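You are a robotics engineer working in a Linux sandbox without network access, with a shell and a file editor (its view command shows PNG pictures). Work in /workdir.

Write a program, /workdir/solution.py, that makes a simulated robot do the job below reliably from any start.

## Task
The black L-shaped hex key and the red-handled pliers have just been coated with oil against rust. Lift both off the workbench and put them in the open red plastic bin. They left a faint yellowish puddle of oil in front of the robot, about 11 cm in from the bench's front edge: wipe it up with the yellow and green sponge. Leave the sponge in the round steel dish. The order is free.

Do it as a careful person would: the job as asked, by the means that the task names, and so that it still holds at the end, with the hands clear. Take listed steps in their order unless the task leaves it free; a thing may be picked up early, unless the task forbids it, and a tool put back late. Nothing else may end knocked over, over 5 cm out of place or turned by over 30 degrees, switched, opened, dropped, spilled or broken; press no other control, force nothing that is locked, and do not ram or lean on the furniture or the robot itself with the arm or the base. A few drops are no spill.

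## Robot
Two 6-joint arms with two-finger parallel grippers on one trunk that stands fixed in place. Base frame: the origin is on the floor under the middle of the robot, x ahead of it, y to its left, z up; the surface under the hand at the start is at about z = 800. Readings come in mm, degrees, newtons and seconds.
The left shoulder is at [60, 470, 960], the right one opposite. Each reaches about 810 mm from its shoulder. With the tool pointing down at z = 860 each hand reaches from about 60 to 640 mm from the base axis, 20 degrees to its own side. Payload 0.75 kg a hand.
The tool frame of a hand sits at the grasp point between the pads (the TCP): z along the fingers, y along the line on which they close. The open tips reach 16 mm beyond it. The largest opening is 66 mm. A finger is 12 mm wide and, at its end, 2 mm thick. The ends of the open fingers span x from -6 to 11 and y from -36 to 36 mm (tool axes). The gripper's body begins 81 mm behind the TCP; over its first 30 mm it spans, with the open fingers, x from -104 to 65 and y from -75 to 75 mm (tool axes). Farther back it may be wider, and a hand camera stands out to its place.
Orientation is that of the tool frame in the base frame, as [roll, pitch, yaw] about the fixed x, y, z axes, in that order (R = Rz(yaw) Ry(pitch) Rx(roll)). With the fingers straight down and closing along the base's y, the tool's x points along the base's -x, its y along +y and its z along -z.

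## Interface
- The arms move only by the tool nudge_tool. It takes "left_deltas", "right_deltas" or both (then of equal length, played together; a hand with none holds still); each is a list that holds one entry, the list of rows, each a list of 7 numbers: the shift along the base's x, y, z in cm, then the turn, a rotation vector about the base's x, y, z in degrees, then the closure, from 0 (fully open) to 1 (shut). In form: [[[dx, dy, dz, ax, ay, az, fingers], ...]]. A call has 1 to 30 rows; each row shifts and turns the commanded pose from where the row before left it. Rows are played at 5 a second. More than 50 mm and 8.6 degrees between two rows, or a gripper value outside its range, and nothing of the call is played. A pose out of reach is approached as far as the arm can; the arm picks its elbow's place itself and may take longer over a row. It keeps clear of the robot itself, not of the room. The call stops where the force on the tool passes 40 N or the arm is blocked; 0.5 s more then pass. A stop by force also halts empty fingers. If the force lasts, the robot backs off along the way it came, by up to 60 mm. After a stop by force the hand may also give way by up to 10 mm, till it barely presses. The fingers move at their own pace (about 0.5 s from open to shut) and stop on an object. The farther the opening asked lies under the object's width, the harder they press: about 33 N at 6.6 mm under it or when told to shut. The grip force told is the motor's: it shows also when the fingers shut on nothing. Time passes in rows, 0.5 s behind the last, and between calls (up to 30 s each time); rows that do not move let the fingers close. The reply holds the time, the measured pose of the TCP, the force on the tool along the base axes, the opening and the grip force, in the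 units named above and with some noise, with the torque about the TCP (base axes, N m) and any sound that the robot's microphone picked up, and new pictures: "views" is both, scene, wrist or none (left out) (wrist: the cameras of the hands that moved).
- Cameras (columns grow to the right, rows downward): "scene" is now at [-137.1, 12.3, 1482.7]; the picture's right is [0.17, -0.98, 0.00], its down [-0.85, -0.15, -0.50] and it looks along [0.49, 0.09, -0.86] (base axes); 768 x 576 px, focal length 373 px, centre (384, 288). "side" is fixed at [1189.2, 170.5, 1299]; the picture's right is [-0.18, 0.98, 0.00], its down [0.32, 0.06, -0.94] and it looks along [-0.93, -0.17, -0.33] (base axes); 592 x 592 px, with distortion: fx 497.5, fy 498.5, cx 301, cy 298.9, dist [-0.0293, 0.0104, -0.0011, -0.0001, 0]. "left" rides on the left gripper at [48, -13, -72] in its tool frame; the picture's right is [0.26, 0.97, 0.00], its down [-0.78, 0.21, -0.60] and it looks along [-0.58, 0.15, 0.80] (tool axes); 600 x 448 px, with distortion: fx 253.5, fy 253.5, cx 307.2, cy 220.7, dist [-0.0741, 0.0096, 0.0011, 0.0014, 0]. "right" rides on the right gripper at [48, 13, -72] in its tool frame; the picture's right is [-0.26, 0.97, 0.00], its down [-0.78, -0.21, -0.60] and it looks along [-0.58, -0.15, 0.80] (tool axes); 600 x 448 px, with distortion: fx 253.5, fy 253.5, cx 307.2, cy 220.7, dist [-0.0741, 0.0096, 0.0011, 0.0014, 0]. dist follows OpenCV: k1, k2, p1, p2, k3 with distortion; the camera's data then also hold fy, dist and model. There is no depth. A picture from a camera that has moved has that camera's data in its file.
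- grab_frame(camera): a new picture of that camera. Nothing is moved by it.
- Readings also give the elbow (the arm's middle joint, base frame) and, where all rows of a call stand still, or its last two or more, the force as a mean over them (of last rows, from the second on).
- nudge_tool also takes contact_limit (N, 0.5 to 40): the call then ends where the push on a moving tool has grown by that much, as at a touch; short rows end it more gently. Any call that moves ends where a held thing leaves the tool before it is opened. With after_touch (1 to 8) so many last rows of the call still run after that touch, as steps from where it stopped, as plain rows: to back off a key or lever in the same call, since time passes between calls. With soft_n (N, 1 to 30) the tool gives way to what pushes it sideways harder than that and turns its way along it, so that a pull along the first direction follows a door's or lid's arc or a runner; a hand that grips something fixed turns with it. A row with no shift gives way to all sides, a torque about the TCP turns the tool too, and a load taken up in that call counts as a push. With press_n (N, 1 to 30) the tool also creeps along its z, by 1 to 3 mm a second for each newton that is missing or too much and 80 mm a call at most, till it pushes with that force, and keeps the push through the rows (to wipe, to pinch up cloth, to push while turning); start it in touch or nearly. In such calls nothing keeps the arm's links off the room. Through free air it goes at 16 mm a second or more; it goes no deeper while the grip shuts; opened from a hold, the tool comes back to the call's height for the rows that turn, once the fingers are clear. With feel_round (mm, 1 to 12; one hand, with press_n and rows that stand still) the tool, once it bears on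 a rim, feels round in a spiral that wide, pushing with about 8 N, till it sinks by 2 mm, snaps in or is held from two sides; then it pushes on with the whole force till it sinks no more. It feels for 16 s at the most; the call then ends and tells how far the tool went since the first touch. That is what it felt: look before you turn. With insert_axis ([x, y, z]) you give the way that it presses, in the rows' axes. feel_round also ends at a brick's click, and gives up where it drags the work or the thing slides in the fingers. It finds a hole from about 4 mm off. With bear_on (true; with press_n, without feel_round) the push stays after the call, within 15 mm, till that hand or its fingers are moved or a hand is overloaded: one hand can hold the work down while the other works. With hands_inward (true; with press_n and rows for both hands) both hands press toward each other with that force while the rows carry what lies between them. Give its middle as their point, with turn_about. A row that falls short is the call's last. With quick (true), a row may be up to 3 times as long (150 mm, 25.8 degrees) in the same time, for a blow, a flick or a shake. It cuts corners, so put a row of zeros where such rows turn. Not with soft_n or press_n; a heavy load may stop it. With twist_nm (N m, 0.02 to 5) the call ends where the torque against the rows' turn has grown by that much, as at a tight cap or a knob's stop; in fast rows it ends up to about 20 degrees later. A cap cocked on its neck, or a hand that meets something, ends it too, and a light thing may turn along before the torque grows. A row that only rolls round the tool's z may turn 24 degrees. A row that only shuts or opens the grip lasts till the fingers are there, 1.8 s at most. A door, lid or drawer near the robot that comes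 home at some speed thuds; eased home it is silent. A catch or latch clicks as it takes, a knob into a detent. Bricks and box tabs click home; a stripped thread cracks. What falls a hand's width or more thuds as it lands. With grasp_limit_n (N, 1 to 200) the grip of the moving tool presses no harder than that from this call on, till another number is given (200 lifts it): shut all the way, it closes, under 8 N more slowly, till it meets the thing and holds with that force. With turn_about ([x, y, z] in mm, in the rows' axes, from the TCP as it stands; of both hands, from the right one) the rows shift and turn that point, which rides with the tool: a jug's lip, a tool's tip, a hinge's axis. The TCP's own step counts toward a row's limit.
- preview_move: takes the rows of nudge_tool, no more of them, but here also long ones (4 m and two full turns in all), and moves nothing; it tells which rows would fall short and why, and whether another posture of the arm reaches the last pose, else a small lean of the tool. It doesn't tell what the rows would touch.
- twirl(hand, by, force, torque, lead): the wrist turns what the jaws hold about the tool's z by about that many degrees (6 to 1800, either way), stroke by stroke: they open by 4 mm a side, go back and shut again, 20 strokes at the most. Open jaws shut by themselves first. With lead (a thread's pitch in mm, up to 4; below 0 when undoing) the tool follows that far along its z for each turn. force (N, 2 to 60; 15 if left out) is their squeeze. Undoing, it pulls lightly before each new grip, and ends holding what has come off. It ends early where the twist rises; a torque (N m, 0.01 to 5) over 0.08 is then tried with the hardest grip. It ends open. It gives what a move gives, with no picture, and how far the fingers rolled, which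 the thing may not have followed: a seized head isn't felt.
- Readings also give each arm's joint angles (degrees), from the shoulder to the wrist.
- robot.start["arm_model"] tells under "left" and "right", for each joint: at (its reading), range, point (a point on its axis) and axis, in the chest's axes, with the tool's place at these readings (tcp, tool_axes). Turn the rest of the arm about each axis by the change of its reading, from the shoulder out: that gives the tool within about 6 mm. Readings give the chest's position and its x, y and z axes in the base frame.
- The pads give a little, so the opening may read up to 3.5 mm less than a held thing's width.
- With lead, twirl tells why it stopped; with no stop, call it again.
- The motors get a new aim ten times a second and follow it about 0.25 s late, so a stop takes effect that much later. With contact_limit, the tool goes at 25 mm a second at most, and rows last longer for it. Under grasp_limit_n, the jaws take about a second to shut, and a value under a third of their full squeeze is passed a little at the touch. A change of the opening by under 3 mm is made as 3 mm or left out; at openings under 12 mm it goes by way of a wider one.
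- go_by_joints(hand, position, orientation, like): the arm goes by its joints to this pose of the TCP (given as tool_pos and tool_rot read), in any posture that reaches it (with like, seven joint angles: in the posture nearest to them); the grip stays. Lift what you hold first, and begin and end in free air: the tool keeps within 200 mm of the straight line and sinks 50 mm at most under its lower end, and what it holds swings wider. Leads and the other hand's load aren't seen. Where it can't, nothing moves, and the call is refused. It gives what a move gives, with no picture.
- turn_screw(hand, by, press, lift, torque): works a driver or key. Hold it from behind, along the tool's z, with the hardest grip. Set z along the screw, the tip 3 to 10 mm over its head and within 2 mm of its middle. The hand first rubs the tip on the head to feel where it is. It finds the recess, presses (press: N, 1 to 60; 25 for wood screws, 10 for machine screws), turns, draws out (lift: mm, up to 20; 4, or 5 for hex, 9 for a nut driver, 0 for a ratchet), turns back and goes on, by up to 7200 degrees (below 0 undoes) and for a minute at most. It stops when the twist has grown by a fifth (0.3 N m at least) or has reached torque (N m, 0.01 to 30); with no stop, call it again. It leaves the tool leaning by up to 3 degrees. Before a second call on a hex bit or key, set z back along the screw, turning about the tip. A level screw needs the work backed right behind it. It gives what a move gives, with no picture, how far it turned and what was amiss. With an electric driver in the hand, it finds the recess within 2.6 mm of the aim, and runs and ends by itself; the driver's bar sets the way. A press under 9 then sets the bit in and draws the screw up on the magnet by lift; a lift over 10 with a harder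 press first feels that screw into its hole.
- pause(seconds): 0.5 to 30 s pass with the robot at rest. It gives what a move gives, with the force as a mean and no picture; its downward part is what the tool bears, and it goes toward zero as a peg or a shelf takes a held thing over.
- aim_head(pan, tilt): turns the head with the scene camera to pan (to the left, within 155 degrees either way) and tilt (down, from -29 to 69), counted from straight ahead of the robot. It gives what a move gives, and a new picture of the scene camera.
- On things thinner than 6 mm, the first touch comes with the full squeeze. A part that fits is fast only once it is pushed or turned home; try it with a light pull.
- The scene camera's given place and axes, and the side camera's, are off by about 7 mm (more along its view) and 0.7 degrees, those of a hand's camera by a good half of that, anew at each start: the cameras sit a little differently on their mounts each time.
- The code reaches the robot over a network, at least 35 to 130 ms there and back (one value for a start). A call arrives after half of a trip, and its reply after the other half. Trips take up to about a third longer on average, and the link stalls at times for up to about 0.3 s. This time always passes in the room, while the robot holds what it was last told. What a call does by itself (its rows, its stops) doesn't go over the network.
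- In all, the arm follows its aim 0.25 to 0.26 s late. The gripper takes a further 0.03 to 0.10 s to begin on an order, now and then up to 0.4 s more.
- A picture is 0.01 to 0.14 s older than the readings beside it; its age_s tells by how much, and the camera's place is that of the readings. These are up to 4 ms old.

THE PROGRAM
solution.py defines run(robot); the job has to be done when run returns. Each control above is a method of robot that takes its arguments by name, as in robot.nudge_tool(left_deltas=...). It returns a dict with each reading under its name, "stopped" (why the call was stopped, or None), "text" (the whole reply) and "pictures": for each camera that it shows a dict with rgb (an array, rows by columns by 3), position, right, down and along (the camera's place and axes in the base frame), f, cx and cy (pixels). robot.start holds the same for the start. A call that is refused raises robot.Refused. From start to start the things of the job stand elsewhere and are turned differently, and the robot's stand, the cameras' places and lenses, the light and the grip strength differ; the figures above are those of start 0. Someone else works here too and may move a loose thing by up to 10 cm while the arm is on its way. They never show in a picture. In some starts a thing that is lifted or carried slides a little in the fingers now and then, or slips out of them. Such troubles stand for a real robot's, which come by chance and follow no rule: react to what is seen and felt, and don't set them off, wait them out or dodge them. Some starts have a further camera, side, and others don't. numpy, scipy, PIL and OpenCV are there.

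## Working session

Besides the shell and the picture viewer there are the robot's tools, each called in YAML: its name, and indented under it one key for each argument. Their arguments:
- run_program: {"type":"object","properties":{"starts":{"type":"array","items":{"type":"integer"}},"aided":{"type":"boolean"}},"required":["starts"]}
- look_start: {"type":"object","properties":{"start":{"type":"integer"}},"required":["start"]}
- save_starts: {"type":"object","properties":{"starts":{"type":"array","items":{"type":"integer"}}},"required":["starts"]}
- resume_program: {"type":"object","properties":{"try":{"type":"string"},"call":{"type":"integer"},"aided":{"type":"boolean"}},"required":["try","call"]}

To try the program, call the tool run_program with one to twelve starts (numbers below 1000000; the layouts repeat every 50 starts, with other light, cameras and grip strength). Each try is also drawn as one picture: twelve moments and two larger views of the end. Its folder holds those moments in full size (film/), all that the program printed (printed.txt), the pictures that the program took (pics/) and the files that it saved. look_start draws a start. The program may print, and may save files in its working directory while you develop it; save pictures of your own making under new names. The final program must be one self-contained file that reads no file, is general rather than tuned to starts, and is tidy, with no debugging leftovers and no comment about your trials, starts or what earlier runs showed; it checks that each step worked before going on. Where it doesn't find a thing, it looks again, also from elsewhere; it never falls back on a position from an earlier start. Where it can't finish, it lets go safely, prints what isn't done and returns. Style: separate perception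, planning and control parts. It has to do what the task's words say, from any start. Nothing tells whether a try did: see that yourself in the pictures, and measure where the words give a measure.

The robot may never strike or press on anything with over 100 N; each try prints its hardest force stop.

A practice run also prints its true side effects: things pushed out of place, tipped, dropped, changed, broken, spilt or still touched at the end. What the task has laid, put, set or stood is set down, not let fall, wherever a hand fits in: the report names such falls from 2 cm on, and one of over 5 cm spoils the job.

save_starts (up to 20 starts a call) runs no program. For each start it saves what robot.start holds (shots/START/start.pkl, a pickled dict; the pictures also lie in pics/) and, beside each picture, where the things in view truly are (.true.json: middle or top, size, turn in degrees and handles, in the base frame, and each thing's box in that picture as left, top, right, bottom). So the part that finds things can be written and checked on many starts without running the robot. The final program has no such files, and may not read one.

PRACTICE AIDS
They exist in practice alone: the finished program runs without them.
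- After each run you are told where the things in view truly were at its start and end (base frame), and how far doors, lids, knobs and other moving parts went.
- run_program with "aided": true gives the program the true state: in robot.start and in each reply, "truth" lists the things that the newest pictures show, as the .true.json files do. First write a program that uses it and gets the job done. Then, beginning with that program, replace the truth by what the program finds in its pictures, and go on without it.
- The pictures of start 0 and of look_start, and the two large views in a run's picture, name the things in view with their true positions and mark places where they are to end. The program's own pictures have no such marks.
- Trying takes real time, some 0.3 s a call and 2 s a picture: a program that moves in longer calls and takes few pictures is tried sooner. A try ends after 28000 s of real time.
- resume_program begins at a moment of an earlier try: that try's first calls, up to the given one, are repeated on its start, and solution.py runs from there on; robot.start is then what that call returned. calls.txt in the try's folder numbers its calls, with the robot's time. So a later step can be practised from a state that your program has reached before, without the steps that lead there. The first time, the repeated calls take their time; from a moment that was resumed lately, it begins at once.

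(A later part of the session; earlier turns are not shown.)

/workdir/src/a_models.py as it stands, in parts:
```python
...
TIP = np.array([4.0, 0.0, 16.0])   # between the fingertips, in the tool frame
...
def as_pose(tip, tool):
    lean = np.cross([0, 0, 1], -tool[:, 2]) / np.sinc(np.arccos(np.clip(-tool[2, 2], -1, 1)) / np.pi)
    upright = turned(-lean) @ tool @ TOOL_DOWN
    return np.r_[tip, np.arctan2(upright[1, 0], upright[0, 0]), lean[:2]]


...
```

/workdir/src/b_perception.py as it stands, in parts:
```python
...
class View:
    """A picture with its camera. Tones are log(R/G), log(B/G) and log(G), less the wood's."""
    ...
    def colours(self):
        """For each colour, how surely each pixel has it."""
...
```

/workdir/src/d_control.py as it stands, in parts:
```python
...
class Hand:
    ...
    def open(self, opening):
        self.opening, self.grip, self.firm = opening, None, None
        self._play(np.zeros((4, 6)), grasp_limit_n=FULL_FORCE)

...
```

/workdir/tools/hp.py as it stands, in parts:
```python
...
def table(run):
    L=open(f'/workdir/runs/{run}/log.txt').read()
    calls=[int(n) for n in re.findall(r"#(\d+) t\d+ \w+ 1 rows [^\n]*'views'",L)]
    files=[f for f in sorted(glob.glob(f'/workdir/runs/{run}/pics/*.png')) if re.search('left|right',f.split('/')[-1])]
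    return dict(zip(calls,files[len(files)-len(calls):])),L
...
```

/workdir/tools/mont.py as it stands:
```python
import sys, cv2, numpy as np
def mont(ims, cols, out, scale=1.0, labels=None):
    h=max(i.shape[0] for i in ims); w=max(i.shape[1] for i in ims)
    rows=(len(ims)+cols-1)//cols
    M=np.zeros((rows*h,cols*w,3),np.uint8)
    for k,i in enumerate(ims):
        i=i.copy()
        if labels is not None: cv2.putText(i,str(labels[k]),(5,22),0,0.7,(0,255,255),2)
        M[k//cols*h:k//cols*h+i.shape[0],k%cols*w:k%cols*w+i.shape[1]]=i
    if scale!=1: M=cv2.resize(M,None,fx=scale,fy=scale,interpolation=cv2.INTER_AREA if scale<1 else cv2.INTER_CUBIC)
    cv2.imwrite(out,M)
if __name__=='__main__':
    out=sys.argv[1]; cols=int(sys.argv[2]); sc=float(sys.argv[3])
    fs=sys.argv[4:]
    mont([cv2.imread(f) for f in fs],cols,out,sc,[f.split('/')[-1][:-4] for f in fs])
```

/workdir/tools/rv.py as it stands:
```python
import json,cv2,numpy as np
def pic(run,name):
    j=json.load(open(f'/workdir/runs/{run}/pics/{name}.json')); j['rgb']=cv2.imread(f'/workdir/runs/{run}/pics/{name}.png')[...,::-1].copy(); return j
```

```bash
cd /workdir; cat src/e_job.py
```

```text
# ======================================================================================
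# The job
# ======================================================================================

class Worker:
    """Keeps track of the bench, and takes, carries and sets down things with the two hands."""

    def __init__(self, robot):
        self.link = Link(robot)
        self.hands = {arm: Hand(self.link, arm) for arm in (LEFT, RIGHT)}
        self.things = {}        # what is known to stand on the bench
        self.in_bin = set()
        self.ruled_out = []     # what the head camera took for a thing and a close look didn't
        self.reference = None
        self.edge, self.clutter = PLATFORM_EDGE, np.zeros(GROUND.shape, np.float32)

    # ---- looking ---------------------------------------------------------------------

    def holder(self, kind):
        return next((hand for hand in self.hands.values() if hand.grip and hand.grip.kind == kind), None)

    def terrain(self, without=None):
        return Terrain(self.edge, self.clutter, [thing for kind, thing in self.things.items() if kind != without])

    def head_view(self):
        view = View(self.link.head_picture())
        for hand in self.hands.values():
            view.hide(hand.solids(), 8)
        return view

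    def resting(self, view, thing):
        """The sponge lies higher in the dish than on the bench, which shifts it in a picture."""
        if thing.kind != SPONGE or DISH not in self.things:
            return thing
        floor = DISH_FLOOR * (self.things[DISH].distance(thing.xy) < -25)
        return thing if floor == thing.floor else refine(view, replace(thing, floor=floor))

    def survey(self):
        """Looks over the bench with the head camera; True if anything has moved."""
        view, before = self.head_view(), dict(self.things)
        for kind in (BIN, SPONGE, DISH, PLIERS, KEY):
            if kind in self.in_bin or self.holder(kind):
                continue
            known = self.things.pop(kind, None)
            thing = follow_up(view, kind, known)
            if thing and (thing is known or not any(
                    other.kind == kind and thing.shift_from(other) < 25 for other in self.ruled_out)):
                self.things[kind] = self.resting(view, thing)
                view.hide(self.things[kind].solids() if kind in (BIN, SPONGE) else [], 1)
        if DISH not in self.things and SPONGE in self.things and sponge_in_dish(before):
            x, y = before[DISH].xy + self.things[SPONGE].xy - before[SPONGE].xy    # the sponge masks its shine
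            self.things[DISH] = replace(before[DISH], x=x, y=y)
        return self.things != before

    def map_bench(self):
        """Takes the head picture that all later ones are compared with."""
        self.park_all()
        for pan, tilt in ((0, 50), (20, 55), (-20, 55), (0, 45)):
            self.link.call("aim_head", pan=pan, tilt=tilt)
            self.things.clear()
            self.survey()
            if BIN in self.things:
                break
        reference = self.head_view()
        for thing in self.things.values():
            reference.hide(thing.solids(), 3)
        self.edge = front_edge(reference)
        self.clutter, self.reference = map_clutter(reference, self.edge), reference

    def look(self, hand, into_bin=False):
        view = hand.look(self.reference)
        if BIN in self.things and not into_bin:
            view.hide(self.things[BIN].solids(), 4)
        return view

    def look_closely(self, hand, kind, tolerance):
        """Takes the thing's place from the hand's camera."""
        view = self.look(hand)
        known = self.things.pop(kind)
        thing = track(view, known, known.xy, 120)
        if not thing:
            self.ruled_out.append(known)
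            raise Setback(f"the {kind.name} isn't where it seemed to be")
        self.things[kind] = thing = self.resting(view, thing)
        if thing.shift_from(known) > tolerance:
            raise Setback(f"the {kind.name} lies elsewhere")
        return thing

    def look_into_bin(self, hand, kind):
        if shows_in_bin(self.look(hand, into_bin=True), kind, self.things[BIN]):
            self.in_bin.add(kind)

    def hand_over(self, spot):
        """Brings a hand's camera over the spot."""
        arm, pose = plan_viewpoint(spot)
        hand = self.hands[arm]
        if not hand.grip:
            hand.opening = MAX_OPENING
        self.travel(hand, pose, pose[2])
        return hand

    def step_back(self):
        self.park_all()
        self.survey()

    def search(self, kind):
        """Looks for a thing with the head, then with the hands' cameras from place to place."""
        self.step_back()
        for spot in search_spots(self.things.get(BIN)):
            if kind in self.things or kind in self.in_bin or kind is BIN:
                break
            hand = self.hand_over(spot)
            if kind in (KEY, PLIERS) and BIN in self.things and self.things[BIN].distance(spot) < 0:
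                self.look_into_bin(hand, kind)
                continue
            view = self.look(hand)
            if thing := find(view, kind, spot, 180):
                self.things[kind] = self.resting(view, thing)
        if kind not in self.things and kind not in self.in_bin:
            self.ruled_out.clear()
            raise Impasse(f"the {kind.name} can't be found")

    def locate(self, kind):
        if kind not in self.things:
            self.search(kind)
        return self.things.get(kind)

    def inspect_oil(self):
        self.step_back()
        return oil_film([self.head_view() for _ in range(2)], self.things.values())

    def inspect_oil_closely(self, spot):
        film = oil_film([self.look(self.hand_over(spot))], self.things.values())
        return film * (np.linalg.norm(OIL.points - spot, axis=-1) < 130)

    # ---- moving ----------------------------------------------------------------------

    def park(self, hand):
        """Out of the other arm's way and out of the head camera's."""
        spot = hand.arm.parking
        if np.linalg.norm(hand.pose[:3] - spot[:3]) > 50:
            route = plan_route(hand.arm, hand.pose, spot, hand.points, self.terrain(), BENCH + 170)
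            hand.lift(route[0][2])
            hand.move([at_level(pose, z) for pose, z in zip(route, np.linspace(route[0][2], spot[2], len(route)))][1:], 40)

    def park_all(self):
        for hand in self.hands.values():
            self.park(hand)

    def travel(self, hand, goal, least):
        """Goes to over the goal, no lower than the level least."""
        self.park(self.hands[hand.arm.other])
        route = plan_route(hand.arm, hand.pose, goal, hand.points, self.terrain(), least)
        hand.lift(route[0][2])
        hand.move(route[1:], 25 if hand.grip else 35)

    def hover(self, hand, goal, height):
        """Goes to over the goal and makes sure that nothing has moved meanwhile."""
        self.travel(hand, goal, goal[2] + height)
        if self.survey():
            raise Setback("something on the bench has moved")

    def close_in(self, plan):
        """Brings the open fingers to just over the thing, looking at it on the way; returns where it lies."""
        hand, grip, kind = self.hands[plan.arm], plan.grip, plan.grip.kind
        hand.opening = MAX_OPENING
        self.hover(hand, grip.pose(self.things[kind]), 100)
        thing = self.look_closely(hand, kind, 14)
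        hand.opening = grip.opening
        for height in (45, 16):
            hand.descend(grip.pose(thing), thing.top + height, 8)
            thing = self.look_closely(hand, kind, 10)
        return thing

    def take(self, plan):
        hand, grip, thing = self.hands[plan.arm], plan.grip, self.close_in(plan)
        goal = grip.pose(thing)
        if thing.kind == SPONGE and thing.kind is not SPONGE_ON_EDGE:
            self.straddle(hand, goal, thing.top)
        else:
            hand.descend(goal, thing.top + 5, 6, 1.5)
            hand.descend(goal, goal[2] - 3, 8)
        if abs(grip.roll) > 6 * DEG:    # the lower finger rises as it closes
            hand.open(grip.hold.widths[1] + 2)
            hand.sink(goal, goal[2] - 8)
        if not hand.take_hold(grip):
            self.let_go(hand, grip)
            raise Setback(f"the fingers missed the {thing.kind.name}")
        del self.things[thing.kind]
        hand.lift(goal[2] + 20)

    def straddle(self, hand, goal, top):
        """The sponge all but fills the open fingers, so they go in a little way and centre it first."""
        goal = goal + np.r_[orientation(goal)[:, 1] * hand.aside, 0, 0, 0]
        hand.descend(goal, top + 5, 6, 1.2)
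        hand.descend(goal, top - 7, 8)
        hand.open(MAX_OPENING - 8)
        hand.open(MAX_OPENING)
        for level in (hand.pose[2], goal[2]):
            hand.sink(hand.pose, level)
            if side := denting_finger(self.look(hand), hand.pose):
                hand.aside = np.clip(hand.aside + 1.2 * side, -4, 4)
                self.leave_sponge(hand)
                raise Setback("a finger landed on the sponge")

    def topple(self, plan):
        """Lays the sponge flat from standing on its edge."""
        hand, sponge = self.hands[plan.arm], self.close_in(plan)
        hand.open(MAX_OPENING)
        hand.descend(plan.grip.pose(sponge), sponge.top - 12, 6)
        del self.things[SPONGE]
        for _ in range(2):
            hand.move([at_level(plan.pose, sponge.top - 12)], 8)
        hand.lift(BENCH + 130)

    def leave_sponge(self, hand):
        """Lifts the open hand off the sponge. If that is wedged in it, it is pressed flat and let go anew."""
        spot = hand.pose
        floor = BENCH + DISH_FLOOR * (DISH in self.things and self.things[DISH].distance(spot) < 0)
        for _ in range(4):
            hand.lift(floor + 58)
            if not sponge_fills_hand(self.look(hand), hand.pose):
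                return
            hand.sink(spot, floor + 2)
            hand.shut(FLAT_HOLD.force)
            hand.open_rising(MAX_OPENING)

    def let_go(self, hand, grip):
        if grip.kind == SPONGE:
            hand.open_rising(grip.hold.release)
            self.leave_sponge(hand)
        else:
            hand.open(grip.hold.release)

    def lower_load(self, hand, goal):
        """Brings the load to just over the goal."""
        self.hover(hand, goal, 45)
        self.look(hand)
        hand.descend(goal, goal[2] + 28, 8, 3)
        if self.survey():
            raise Setback("something on the bench has moved")

    def set_down(self, plan):
        """Lowers the load as far as it goes and lets go; returns where it should lie."""
        hand = self.hands[plan.arm]
        self.lower_load(hand, plan.pose)
        beyond = 0 if plan.grip.kind == SPONGE else 12
        hand.descend(plan.pose, plan.pose[2] - beyond, beyond + 14)
        thing = plan.grip.thing_at(hand.pose)
        self.let_go(hand, plan.grip)
        return thing

    def put_aside(self, hand):
        """Sets the load down on a free place nearby, to be taken anew."""
        kind = hand.grip.kind
        plan = plan_rest(hand.arm, hand.grip, self.terrain(), hand.pose[:2])
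        self.things[kind] = self.set_down(need(plan, f"there is no place for the {kind.name}"))

    def wipe(self, plan):
        hand, first = self.hands[plan.arm], plan.pose[0, 0]
        self.lower_load(hand, first)
        hand.descend(first, first[2] - 2, 14)
        stops = 0
        for start, end in [*plan.pose] * 3:
            for goal in (start, end, start):
                if stops < 6:
                    stops += hand.rub(goal)

    def withdraw(self):
        """Sets down whatever is still held and takes both hands clear."""
        for hand in self.hands.values():
            for _ in range(3):
                with suppress(Setback):
                    if hand.grip:
                        self.put_aside(hand)
                    self.park(hand)


def need(plan, complaint):
    if not plan:
        raise Impasse(complaint)
    return plan


def sponge_in_dish(things):
    return SPONGE in things and DISH in things and np.linalg.norm(things[SPONGE].xy - things[DISH].xy) < 28


class Job:
    def __init__(self, robot):
        self.worker = Worker(robot)
        self.drippers = []      # the tools where they first lay
        self.puddle, self.strength = None, 0.0
        self.oil = None         # points that are still to be wiped
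        self.wiped = False
        self.topplings = 0

    def persist(self, done, step, *arguments):
        """Repeats a step, each time from what is known by then, till it is done or hopeless."""
        patience = 16
        while not done() and patience > 0:
            patience -= 1
            try:
                step(*arguments)
            except Setback as setback:
                print(f"Looking again: {setback}.")
                if isinstance(setback, Impasse):
                    patience -= 6
                    with suppress(Setback):
                        self.worker.step_back()
        return done()

    # ---- the tools -------------------------------------------------------------------

    def stow(self, kind):
        worker = self.worker
        box, hand = worker.locate(BIN), worker.holder(kind)
        if not hand:
            if worker.locate(kind):
                plan = plan_stowing(worker.things[kind], box, worker.terrain(kind))
                worker.take(need(plan, f"the {kind.name} can't be reached"))
            return
        plan = hand.firm and plan_delivery(hand.arm, hand.grip, box, worker.terrain(), hand.pose[:2])
        if not plan:
            worker.put_aside(hand)
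        elif box.distance(plan.pose) > 0:
            worker.things[kind] = worker.set_down(plan)
        else:
            worker.set_down(plan)
            hand.lift(BENCH + 160)
            worker.look_into_bin(hand, kind)

    # ---- the oil and the sponge ------------------------------------------------------

    def find_oil(self):
        """Looks for the puddle with the head, then from close by."""
        puddle, strength = find_puddle(self.worker.inspect_oil(), self.drippers)
        for spot in [thing.xy for thing in self.drippers] + [OIL_MIDDLE]:
            if strength < FAINTEST_OIL:
                closer = find_puddle(self.worker.inspect_oil_closely(spot), self.drippers)
                puddle, strength = closer if closer[1] > 2 * FAINTEST_OIL else (puddle, strength)
        self.puddle, self.strength, self.oil = puddle, strength, OIL.points[widened(puddle, 8)]

    def check_oil(self):
        rest = oil_left(self.worker.inspect_oil(), self.puddle, self.strength)
        self.wiped = self.strength > FAINTEST_OIL and not rest.any()
        self.oil = OIL.points[widened(rest, 15)] if rest.any() else None

    def use_sponge(self):
        worker = self.worker
        dish, hand = worker.locate(DISH), worker.holder(SPONGE)
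        if not hand:
            sponge, terrain = worker.locate(SPONGE), worker.terrain(SPONGE)
            on_edge = sponge.kind is SPONGE_ON_EDGE and not sponge.floor
            if on_edge and self.topplings < 3 and (plan := plan_toppling(sponge, terrain)):
                self.topplings += 1
                worker.topple(plan)
            else:
                worker.take(need(plan_sponging(sponge, self.oil, dish, terrain), "the sponge can't be taken and used"))
        elif not hand.firm:
            worker.put_aside(hand)
        elif self.oil is not None:
            worker.wipe(need(plan_wipe(hand.arm, hand.grip, self.oil, worker.terrain()), "the oil can't be reached"))
            self.oil = None
        else:
            plan = need(plan_dish(hand.arm, hand.grip, dish, worker.terrain()), "the dish can't be reached")
            worker.things[SPONGE] = replace(worker.set_down(plan), floor=DISH_FLOOR)
            hand.lift(BENCH + 130)
            worker.look_closely(hand, SPONGE, np.inf)

    def sponge_done(self):
        return self.oil is None and sponge_in_dish(self.worker.things)

    def clean(self):
        """Wipes the puddle and puts the sponge in the dish, and again while any oil shows."""
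        self.persist(lambda: self.puddle is not None, self.find_oil)
        for _ in range(4):
            if self.sponge_done() or not self.persist(self.sponge_done, self.use_sponge):
                break
            with suppress(Setback):
                self.check_oil()
        self.oil = None
        self.persist(self.sponge_done, self.use_sponge)

    def carry_out(self):
        worker = self.worker
        if self.persist(lambda: worker.reference is not None, worker.map_bench):
            self.drippers = [worker.things[kind] for kind in (PLIERS, KEY) if kind in worker.things]
            for kind in (KEY, PLIERS, KEY):
                if not self.persist(lambda: kind in worker.in_bin, self.stow, kind):
                    worker.withdraw()
            self.clean()

    def undone(self):
        left = [f"the {kind.name} in the bin" for kind in (KEY, PLIERS) if kind not in self.worker.in_bin]
        left += ["the oil wiped up"] * (not self.wiped)
        return left + ["the sponge in the dish"] * (not sponge_in_dish(self.worker.things))


def run(robot):
    job = Job(robot)
    for stage in (job.carry_out, job.worker.withdraw):
        try:
            stage()
        except (ArithmeticError, AttributeError, LookupError, TypeError, ValueError, cv2.error) as fault:
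            print(f"Stopped by a fault: {fault!r}.")
    undone = job.undone()
    print("Not done: " + ", ".join(undone) + "." if undone else "Done.")
```

```bash
cd /workdir; cat tools/hp.py; cat tools/t_dent.py; cat tools/dev.py; ls runs; grep -n "dent \|fills\|!!" runs/021_start0/log.txt
```

```text
"""hp.py run n1 n2 ...: montage of the hand pictures taken at my call numbers (or a grep word)"""
import sys,re,glob,cv2
sys.path.insert(0,'/workdir/tools')
from mont import mont
def table(run):
    L=open(f'/workdir/runs/{run}/log.txt').read()
    calls=[int(n) for n in re.findall(r"#(\d+) t\d+ \w+ 1 rows [^\n]*'views'",L)]
    files=[f for f in sorted(glob.glob(f'/workdir/runs/{run}/pics/*.png')) if re.search('left|right',f.split('/')[-1])]
    return dict(zip(calls,files[len(files)-len(calls):])),L
if __name__=='__main__':
    ims=[];labs=[]
    for spec in sys.argv[1:]:
        run,*what=spec.split(':'); t,L=table(run)
        for w in what:
            for n in ([int(w)] if w.isdigit() else [int(x) for x in re.findall(w+r"[^\n]*#(\d+)",L)]):
                ims.append(cv2.imread(t[n])); labs.append(f"{run[-7:]} {n}")
    cols=4 if len(ims)>6 else 3
    mont(ims,cols,'/workdir/view/m.png',0.75 if len(ims)>6 else 1,labs)
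exec(open('/workdir/tools/dev.py').read())
import os
run=sys.argv[1]
ref=View(pic('018_start12',sorted(os.path.basename(f)[:-4] for f in glob.glob('runs/018_start12/pics/*scene.png'))[2]))
for f in sorted(glob.glob(f'runs/{run}/pics/*right.png')):
    v=View(pic(run,os.path.basename(f)[:-4]),ref.wood_tone)
    # nominal pose from the camera
    A=np.array([[-0.26,0.97,0],[-0.78,-0.21,-0.6],[-0.58,-0.15,0.8]]).T; A=Rotation.from_matrix(A).as_matrix()
    tool=v.axes@A.T; tip=v.position+tool@(TIP-[48,13,-72]); pose=as_pose(tip,tool)
    m=broad_patches(v.colours["green"]); c=max(cv2.findContours(m,cv2.RETR_EXTERNAL,cv2.CHAIN_APPROX_NONE)[0],key=cv2.contourArea); h=cv2.convexHull(c)
    print(f[-14:],denting_finger(v,pose),sponge_fills_hand(v,pose),round(max(cv2.pointPolygonTest(h,p.astype(float),True) for p in c[:,0]),1),v.project(tip+tool@[0,-33,0]),v.project(tip+tool@[0,33,0]))
"""helpers for offline work on saved runs"""
import sys, json, glob, cv2, numpy as np
sys.path.insert(0,'/workdir/tools')
from mont import mont
_src="\n\n".join(open(f'/workdir/src/{p}.py').read() for p in ['a_models','b_perception','c_planning','d_control','e_job'])
exec(compile(_src,'sol','exec'),globals())
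from rv import pic
np.set_printoptions(precision=2,suppress=True,linewidth=200)
def ft(t): return "None" if t is None else f"{t.kind.name}({t.x:.1f},{t.y:.1f},{t.yaw/DEG:.1f},{t.side}{' s%.0f'%(t.spread/DEG) if getattr(t,'spread',0) else ''} m{t.match:.2f} v{t.visible:.2f})"
def hand_view(run,name,ref):
    p=pic(run,name); v=View(p,ref.wood_tone)
    dark=(cv2.morphologyEx((v.rgb.max(2)<70).astype(np.uint8),cv2.MORPH_OPEN,disc(14)))
    v.clear[cv2.dilate(dark,disc(6))>0]=0
    ok=register(v,ref,12,4*DEG)
    return v,ok
def top(v,xy,half,height,step=0.5):
    g=Grid(xy,half,step); return g,v.from_above(v.rgb,g,height)[...,::-1].copy()
def draw(im,g,pts,col=(0,255,255)):
    for i,j in g.index(pts): cv2.circle(im,(int(round(j)),int(round(i))),1,col,-1)
003_start0
004_start0
005_start0
006_start1
006_start10
006_start11
006_start2
006_start3
006_start4
007_start2
008_start2
009_start1
009_start2
009_start3
009_start4
010_start10
010_start12
010_start2
010_start24
010_start25
010_start3
011_start2
012_start2
013_start12
013_start2
014_start12
014_start2
014_start25
014_start3
015_start2
016_start2
017_start24
018_start10
018_start12
018_start2
018_start24
018_start25
018_start3
019_start12
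020_start24
020_start25
020_start3
021_start0
021_start12
021_start2
021_start3
021_start5
481:  dent 1 #223
494:  fills hand False #229
495:!! Looking again: a finger landed on the sponge.
548:  dent 1 #253
561:  fills hand False #259
562:!! Looking again: a finger landed on the sponge.
613:  dent -1 #282
626:  fills hand False #288
627:!! Looking again: a finger landed on the sponge.
678:  dent 1 #311
691:  fills hand False #317
692:!! Looking again: a finger landed on the sponge.
743:  dent -1 #340
756:  fills hand False #346
757:!! Looking again: a finger landed on the sponge.
769:!! Looking again: something on the bench has moved.
777:!! Looking again: something on the bench has moved.
785:!! Looking again: something on the bench has moved.
793:!! Looking again: something on the bench has moved.
844:  dent 0 #379
851:  dent 0 #382
874:  fills hand False #394
875:!! Looking again: the fingers missed the sponge.
885:!! Looking again: something on the bench has moved.
952:!! Looking again: something on the bench has moved.
963:!! Looking again: something on the bench has moved.
1147:  fills hand False #515
1157:!! Not done: the oil wiped up.
```

```bash
cd /workdir; for r in 020_start24 020_start25 020_start3 021_start0 021_start12 021_start2 021_start3 021_start5; do echo $r $(grep -o "dent -\?[01] #[0-9]*" runs/$r/log.txt | tr '\n' ';'); done; python3 tools/hp.py 021_start0:223:253:282:311:340:379
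```

```text
020_start24 dent 1 #236;dent 0 #265;dent 0 #268;
020_start25 dent 0 #255;dent 0 #258;
020_start3 dent 1 #167;dent 0 #195;dent 0 #198;
021_start0 dent 1 #223;dent 1 #253;dent -1 #282;dent 1 #311;dent -1 #340;dent 0 #379;dent 0 #382;
021_start12 dent 0 #224;dent 0 #227;
021_start2 dent 1 #247;dent 0 #275;dent 0 #278;
021_start3 dent 0 #160;dent 0 #163;
021_start5 dent 0 #179;dent 0 #182;
```

View /workdir/view/m.png

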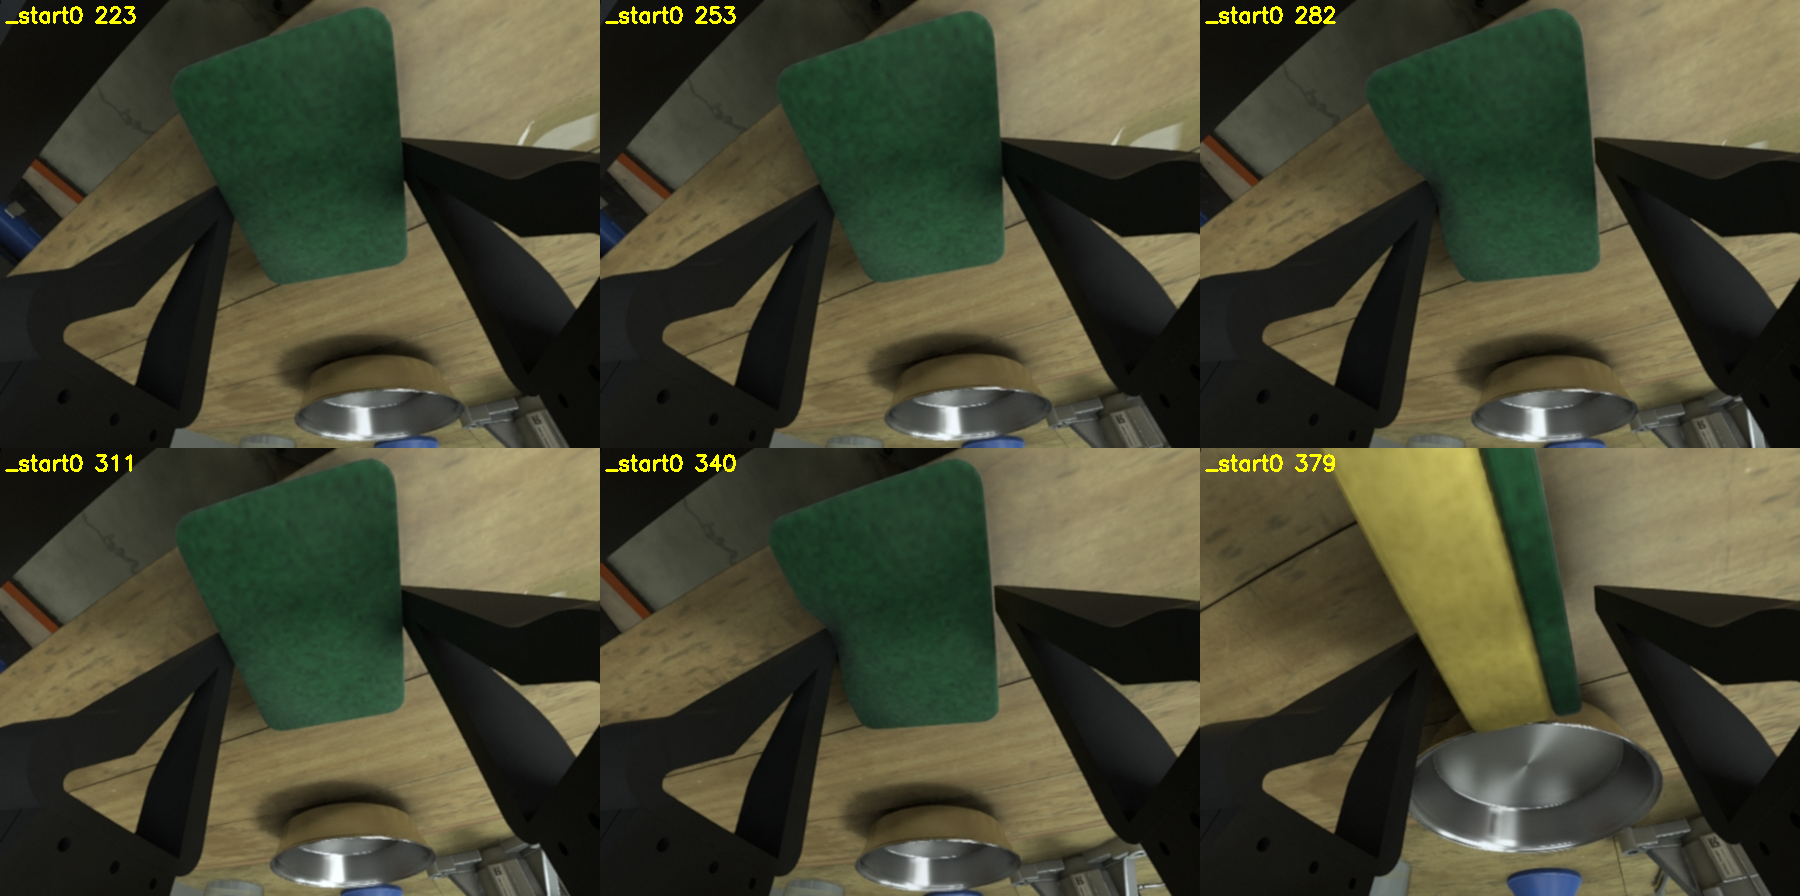

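```bash
cd /workdir; cat > tools/t_dent2.py <<'E'
exec(open('/workdir/tools/dev.py').read())
import os,re
from hp import table
def nominal(v,sign=-1):
    A=np.array([[0.26*sign,0.97,0],[-0.78,0.21*sign,-0.6],[-0.58,0.15*sign,0.8]]).T; A=Rotation.from_matrix(A).as_matrix()
    tool=v.axes@A.T; tip=v.position+tool@(TIP-[48,-13*sign,-72]); return as_pose(tip,tool)
def frames(word,runs):
    for run in runs:
        t,L=table(run)
        ref=View(pic(run,sorted(os.path.basename(f)[:-4] for f in glob.glob(f'runs/{run}/pics/*scene.png'))[2]))
        for r,n in re.findall(word+r" (\S+) #(\d+)",L):
            f=t[int(n)]
            yield run,int(n),r,View(pic(run,os.path.basename(f)[:-4]),ref.wood_tone)
RUNS="020_start24 020_start25 020_start3 021_start0 021_start12 021_start2 021_start3 021_start5".split()
if __name__=='__main__':
    ims=[];labs=[]
    for run,n,r,v in frames('dent',RUNS):
        if r!='0':
            u,b,l=np.moveaxis(v.tones,-1,0)
            im=np.dstack([np.clip(-u/0.8,0,1),v.colours['green'],np.clip(0.45-b,0,0.6)/0.6])*255
            ims+= [np.clip(v.rgb[60:330,150:450,::-1].astype(float)**0.6*11,0,255).astype(np.uint8),im[60:330,150:450].astype(np.uint8)]; labs+=[f"{run[-7:]} {n} {r}",""]
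    mont(ims,6,'view/m.png',1,labs)
E
python3 tools/t_dent2.py
```

```text
(no output)
```

View /workdir/view/m.png

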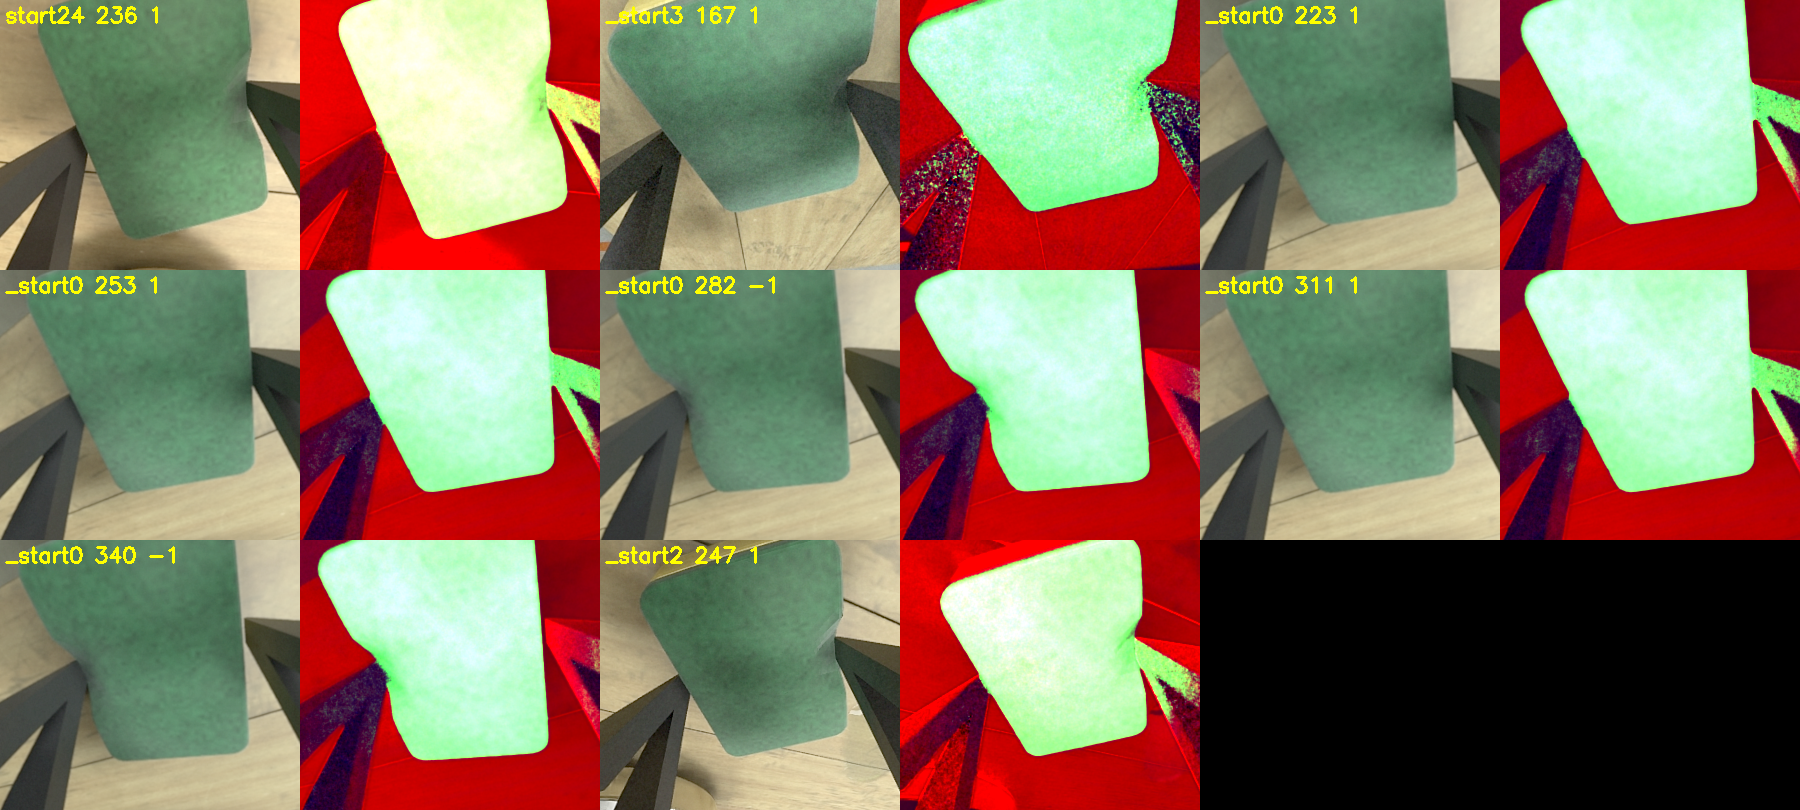

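```bash
cd /workdir; sed -n 700,800p runs/021_start0/log.txt | cut -c1-210; python3 tools/hp.py 021_start0:"fills hand" 021_start2:"fills hand"
```

```text
  track bin(378.0,308.9,83.3,1 m0.91 v1.00) -> bin(376.8,310.4,83.3,1 m0.88 v1.00)
  track sponge0(264.7,-184.4,168.8,1 m0.94 v1.00) -> sponge0(265.6,-188.8,171.3,1 m0.83 v0.97)
  track dish(494.7,-256.7,-2.1,1 m0.73 v1.00) -> dish(494.7,-256.7,-2.1,1 m0.73 v1.00)
  survey #321 moved=False 
    #322 t471 right 1 rows [0. 0. 0.] {'views': 'wrist'} -> w 65.6 g 0.1 F [4.1, 6.6, 2.8]  
  look right ok=True shift [1.2 2.  2.8] twist [ 1.3 -0.9 -3. ] pose [ 267.4 -180.7  919.4] [-11.2   1.2  -0.6] offs [array([-2. , -2.2, -2.1])]
  track sponge0(264.7,-184.4,168.8,1 m0.94 v1.00) -> sponge0(264.6,-187.6,171.3,1 m0.93 v1.00)
    #323 t472 right 3 rows [ -2.6  -6.4 -15. ]  -> w 65.6 g 0.1 F [1.5, 1.7, 4.1]  
      goal [ 264.6 -187.6  904.4] [-8.7  0.   0. ] err [-0.2  0.6  5.2] [-0.1  0.6 -0.6]
    #324 t474 right 2 rows [ 0.3 -0.4 -8. ]  -> w 65.6 g 0.0 F [-0.4, -0.3, 5.4]  
      goal [ 264.6 -187.6  901.6] [-8.7  0.   0. ] err [-0.5 -0.3  0.9] [-0.   0.1 -0.3]
    #325 t474 right 2 rows [ 0.5  0.3 -8. ]  -> w 65.6 g 0.0 F [1.1, 2.5, 6.8]  
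      goal [ 264.6 -187.6  894.5] [-8.7  0.   0. ] err [0.6 0.8 0.4] [-0.  -0.  -0.1]
    #326 t475 right 2 rows [-0.6 -0.8 -8. ]  -> w 65.6 g 0.0 F [0.9, 2.7, 6.9]  
      goal [ 264.6 -187.6  886.9] [-8.7  0.   0. ] err [0.1 0.  0.6] [-0.  -0.2  0.3]
    #327 t476 right 2 rows [-0.2 -0.1 -8. ]  -> w 65.6 g 0.0 F [2.0, 1.5, 5.6]  
      goal [ 264.6 -187.6  879.5] [-8.7  0.   0. ] err [ 0.1 -0.3 -0.4] [-0.   0.2  0. ]
    #328 t477 right 2 rows [-0.1  0.3 -3.1]  -> w 65.6 g 0.1 F [1.1, 1.9, 7.2]  
      goal [ 264.6 -187.6  876. ] [-8.7  0.   0. ] err [-0.2 -0.2 -0.4] [-0.   0.3  0. ]
    #329 t478 right 1 rows [0. 0. 0.] {'views': 'wrist'} -> w 65.6 g 0.2 F [1.6, 0.8, 7.3]  
  look right ok=True shift [0.9 2.7 2.9] twist [ 1.3 -0.9 -3. ] pose [ 264.  -187.4  875.5] [-8.7  0.3  0. ] offs [array([-2. , -2.2, -2.1])]
  track sponge0(264.6,-187.6,171.3,1 m0.93 v1.00) -> sponge0(264.0,-187.5,172.2,1 m0.93 v1.00)
    #330 t480 right 2 rows [ 0.  0. -8.]  -> w 65.6 g 0.1 F [2.1, 1.6, 6.6]  
      goal [ 264.  -187.5  867.5] [-7.8  0.   0. ] err [0.3 0.3 0.5] [ 0.1 -0.   0.2]
    #331 t481 right 2 rows [-0.4 -0.3 -8. ]  -> w 65.6 g 0.1 F [1.6, 2.3, 6.0]  
      goal [ 264.  -187.5  860. ] [-7.8  0.   0. ] err [ 0.5 -0.2  0.1] [ 0.1 -0.1 -0.1]
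    #332 t482 right 2 rows [-0.5  0.2 -8. ]  -> w 65.6 g 0.0 F [1.8, 0.8, 7.0]  
      goal [ 264.  -187.5  852.1] [-7.8  0.   0. ] err [0.3 0.8 0.4] [ 0.1 -0.1 -0.2]
    #333 t483 right 2 rows [-0.3 -0.8 -5.5]  -> w 65.6 g 0.0 F [1.3, 1.6, 6.8]  
      goal [ 264.  -187.5  847. ] [-7.8  0.   0. ] err [-0.5 -0.3 -0.7] [ 0.1 -0.1 -0.2]
    #334 t483 right 1 rows [0. 0. 0.] {'views': 'wrist'} -> w 65.6 g 0.1 F [1.9, 2.0, 6.7]  
  look right ok=True shift [1.1 2.3 2.3] twist [ 1.5 -1.  -2.9] pose [ 263.6 -188.3  845.4] [-7.7  0.  -0.2] offs [array([-2. , -2.2, -2.1])]
  track sponge0(264.0,-187.5,172.2,1 m0.93 v1.00) -> sponge0(264.1,-188.0,172.0,1 m0.94 v1.00)
    #335 t485 right 2 rows [ 0.7  1.3 -8. ]  -> w 65.6 g 0.1 F [1.2, 0.9, 5.9]  
      goal [ 264.2 -186.9  837.4] [-8.  0.  0.] err [-0.2 -0.6  1. ] [-0.1 -0.1 -0.1]
    #336 t486 right 2 rows [ 0.2  0.6 -8. ]  -> w 65.6 g 0.1 F [0.8, 1.8, 8.0]  
      goal [ 264.2 -186.9  830.4] [-8.  0.  0.] err [-0.2  0.6 -0.2] [-0.1  0.3 -0.2]
    #337 t487 right 2 rows [ 0.2 -0.5 -6.2]  -> w 65.6 g 0.4 F [0.1, 0.6, 6.7]  
      goal [ 264.2 -186.9  824. ] [-8.  0.  0.] err [-0.1 -0.4  0. ] [ 0.5 -0.1  0.5]
    #338 t488 right 4 rows [0. 0. 0.] {'grasp_limit_n': 200.0} -> w 57.9 g 2.0 F [-4.5, -4.9, 4.4]  
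    #339 t490 right 4 rows [0. 0. 0.] {'grasp_limit_n': 200.0} -> w 65.9 g 0.1 F [-3.4, -6.0, 3.5]  
    #340 t490 right 1 rows [0. 0. 0.] {'views': 'wrist'} -> w 65.9 g 0.0 F [-4.1, -4.4, 4.3]  
  look right ok=True shift [1.2 2.3 2.5] twist [ 1.6 -0.7 -2.9] pose [ 263.6 -188.2  823.2] [-7.4 -0.2  1. ] offs [array([-2. , -2.2, -2.1])]
  dent -1 #340
    #341 t492 right 2 rows [ 0.  0. 12.]  -> w 65.9 g 0.1 F [0.8, 0.4, -7.7]  
      goal [ 263.6 -188.2  835.2] [-7.4 -0.2  1. ] err [ -3.   -4.4 -11.8] [-0.1 -1.2  0.9]
    #342 t492 right 2 rows [ 2.8  4.1 12.1]  -> w 65.9 g 0.0 F [-0.4, 1.7, -9.0]  
      goal [ 263.6 -188.2  835.4] [-7.4 -0.2  1. ] err [-1.1 -1.2 -2.8] [-0.1 -0.4  0.4]
    #343 t494 right 2 rows [ 1.   1.1 12. ]  -> w 65.9 g 0.0 F [1.9, 2.3, -8.0]  
      goal [ 263.6 -188.2  844.6] [-7.4 -0.2  1. ] err [0.7 1.5 1. ] [-0.1  0.1 -0. ]
    #344 t494 right 1 rows [-0.7 -1.5  7. ]  -> w 65.9 g 0.0 F [-0.5, -0.1, -9.6]  
      goal [ 263.6 -188.2  852.5] [-7.4 -0.2  1. ] err [-0.6 -0.3 -1.1] [ 0.  -0.1  0.1]
    #345 t495 right 1 rows [0.6 0.3 7. ]  -> w 65.9 g 0.1 F [-1.5, -0.6, -8.9]  
      goal [ 263.6 -188.2  858.4] [-7.4 -0.2  1. ] err [-0.   0.2 -0.5] [-0.1  0.   0.1]
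    #346 t496 right 1 rows [0. 0. 0.] {'views': 'wrist'} -> w 65.9 g 0.1 F [0.0, 0.5, -9.4]  
  look right ok=True shift [1.4 2.  2.7] twist [ 1.4 -1.  -2.9] pose [ 264.3 -187.8  858.9] [-7.6 -0.4  0.8] offs [array([-2. , -2.2, -2.1])]
  fills hand False #346
!! Looking again: a finger landed on the sponge.
TAKE right sponge at (0, 0) turn 180 lean 0 roll 0 open 66 cost 0.7 [ 264.1 -188.   809. ] [352.   0.   0.]
    #347 t509 right 2 rows [ 0.  0. 12.]  -> w 65.9 g 0.1 F [0.0, 0.0, -10.2]  
      goal [ 264.3 -187.8  870.9] [-7.6 -0.4  0.8] err [-0.4 -0.4 -0.8] [ 0.  -0.1  0.1]
    #348 t510 right 3 rows [ 0.4  0.4 54.9]  -> w 65.9 g 0.0 F [0.6, 0.4, -9.5]  
      goal [ 264.3 -187.8  925. ] [-7.6 -0.4  0.8] err [ 1.4  1.5 -0.1] [0.  0.  0.1]
    #349 t511 right 1 rows [ -1.8  -1.9 -15.8]  -> w 65.9 g 0.1 F [9.9, 11.6, 0.3]  
      goal [ 264.1 -188.   909. ] [-8.  0.  0.] err [2.9 2.5 6.5] [ 0.3  0.5 -0.5]
  track bin(378.0,308.9,83.3,1 m0.91 v1.00) -> bin(376.8,310.4,83.3,1 m0.88 v1.00)
  track sponge0(264.1,-188.0,172.0,1 m0.94 v1.00) -> sponge0(312.2,-204.4,172.0,1 m0.57 v0.58)
  track dish(494.7,-256.7,-2.1,1 m0.73 v1.00) -> dish(494.7,-256.7,-2.1,1 m0.73 v1.00)
  survey #350 moved=True bin(378.0,308.9,83.3,1 m0.91 v1.00) sponge0(312.2,-204.4,172.0,1 m0.57 v0.58) dish(494.7,-256.7,-2.1,1 m0.73 v1.00)
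!! Looking again: something on the bench has moved.
TAKE right sponge at (0, 0) turn 180 lean 0 roll 0 open 66 cost 0.7 [ 312.2 -204.4  809. ] [352.   0.   0.]
    #351 t525 right 2 rows [ 45.4 -18.8  -6.5]  -> w 65.9 g 0.0 F [-10.2, -9.5, -2.1]  
      goal [ 312.2 -204.4  909. ] [-8.  0.  0.] err [-5.  -0.3  5.9] [-0.2  1.1 -0.9]
  track bin(378.0,308.9,83.3,1 m0.91 v1.00) -> bin(376.8,310.4,83.3,1 m0.88 v1.00)
  track sponge0(312.2,-204.4,172.0,1 m0.57 v0.58) -> sponge0(360.1,-227.6,172.0,1 m0.63 v0.60)
  track dish(494.7,-256.7,-2.1,1 m0.73 v1.00) -> dish(494.7,-256.7,-2.1,1 m0.73 v1.00)
  survey #352 moved=True bin(378.0,308.9,83.3,1 m0.91 v1.00) sponge0(360.1,-227.6,172.0,1 m0.63 v0.60) dish(494.7,-256.7,-2.1,1 m0.73 v1.00)
!! Looking again: something on the bench has moved.
TAKE right sponge at (0, 0) turn 180 lean 0 roll 0 open 66 cost 0.7 [ 360.1 -227.6  809. ] [352.   0.   0.]
    #353 t542 right 3 rows [ 53.1 -22.6  -5.9]  -> w 65.9 g 0.0 F [-11.4, -8.8, -2.9]  
      goal [ 360.1 -227.6  909. ] [-8.  0.  0.] err [1.3 0.9 0.1] [-0.1  0.3 -0. ]
  track bin(378.0,308.9,83.3,1 m0.91 v1.00) -> bin(376.8,310.4,83.3,1 m0.88 v1.00)
  track sponge0(360.1,-227.6,172.0,1 m0.63 v0.60) -> sponge0(414.4,-251.7,172.0,1 m0.61 v0.70)
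  track dish(494.7,-256.7,-2.1,1 m0.73 v1.00) -> dish(494.7,-256.7,-2.1,1 m0.73 v1.00)
  survey #354 moved=True bin(378.0,308.9,83.3,1 m0.91 v1.00) sponge0(414.4,-251.7,172.0,1 m0.61 v0.70) dish(494.7,-256.7,-2.1,1 m0.73 v1.00)
!! Looking again: something on the bench has moved.
TAKE right sponge at (12, 0) turn 180 lean -16 roll 0 open 66 cost 2.9 [ 402.5 -250.1  809. ] [352.   -2.2 -15.8]
    #355 t553 right 4 rows [ 36.6 -22.8   0.4]  -> w 65.9 g 0.0 F [12.6, 10.8, -2.0]  
      goal [ 402.5 -250.1  909. ] [ -8.   -2.2 -15.8] err [  2.    1.3 -10.5] [ 0.3 -0.8  1.5]
  track bin(378.0,308.9,83.3,1 m0.91 v1.00) -> bin(376.8,310.4,83.3,1 m0.88 v1.00)
  track sponge0(414.4,-251.7,172.0,1 m0.61 v0.70) -> sponge0(394.1,-231.5,171.4,1 m0.61 v0.95)
  track dish(494.7,-256.7,-2.1,1 m0.73 v1.00) -> dish(494.7,-256.7,-2.1,1 m0.73 v1.00)
  survey #356 moved=True bin(378.0,308.9,83.3,1 m0.91 v1.00) sponge0(394.1,-231.5,171.4,1 m0.61 v0.95) dish(494.7,-256.7,-2.1,1 m0.73 v1.00)
!! Looking again: something on the bench has moved.
TAKE right sponge at (0, 0) turn 180 lean 0 roll 0 open 66 cost 1.2 [ 394.1 -231.5  809. ] [351.4   0.    0. ]
    #357 t569 right 2 rows [ 0.   0.  26.5]  -> w 65.9 g 0.1 F [-0.2, 0.8, -8.8]  
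      goal [ 404.5 -248.7  925. ] [ -7.8  -3.  -14.3] err [-1.5 -2.8 -4.1] [-0.1 -0.5  0.1]
    #358 t570 right 2 rows [ -4.7  19.2 -12.4]  -> w 65.9 g 0.0 F [-12.6, -8.5, -2.1]  
      goal [ 394.1 -231.5  909. ] [-8.6  0.   0. ] err [ 0.9  1.2 13.8] [-0.2  1.  -1.9]
  track bin(378.0,308.9,83.3,1 m0.91 v1.00) -> bin(376.8,310.4,83.3,1 m0.88 v1.00)
  track sponge0(394.1,-231.5,171.4,1 m0.61 v0.95) -> sponge0(394.5,-231.5,171.4,1 m0.57 v1.00)
```

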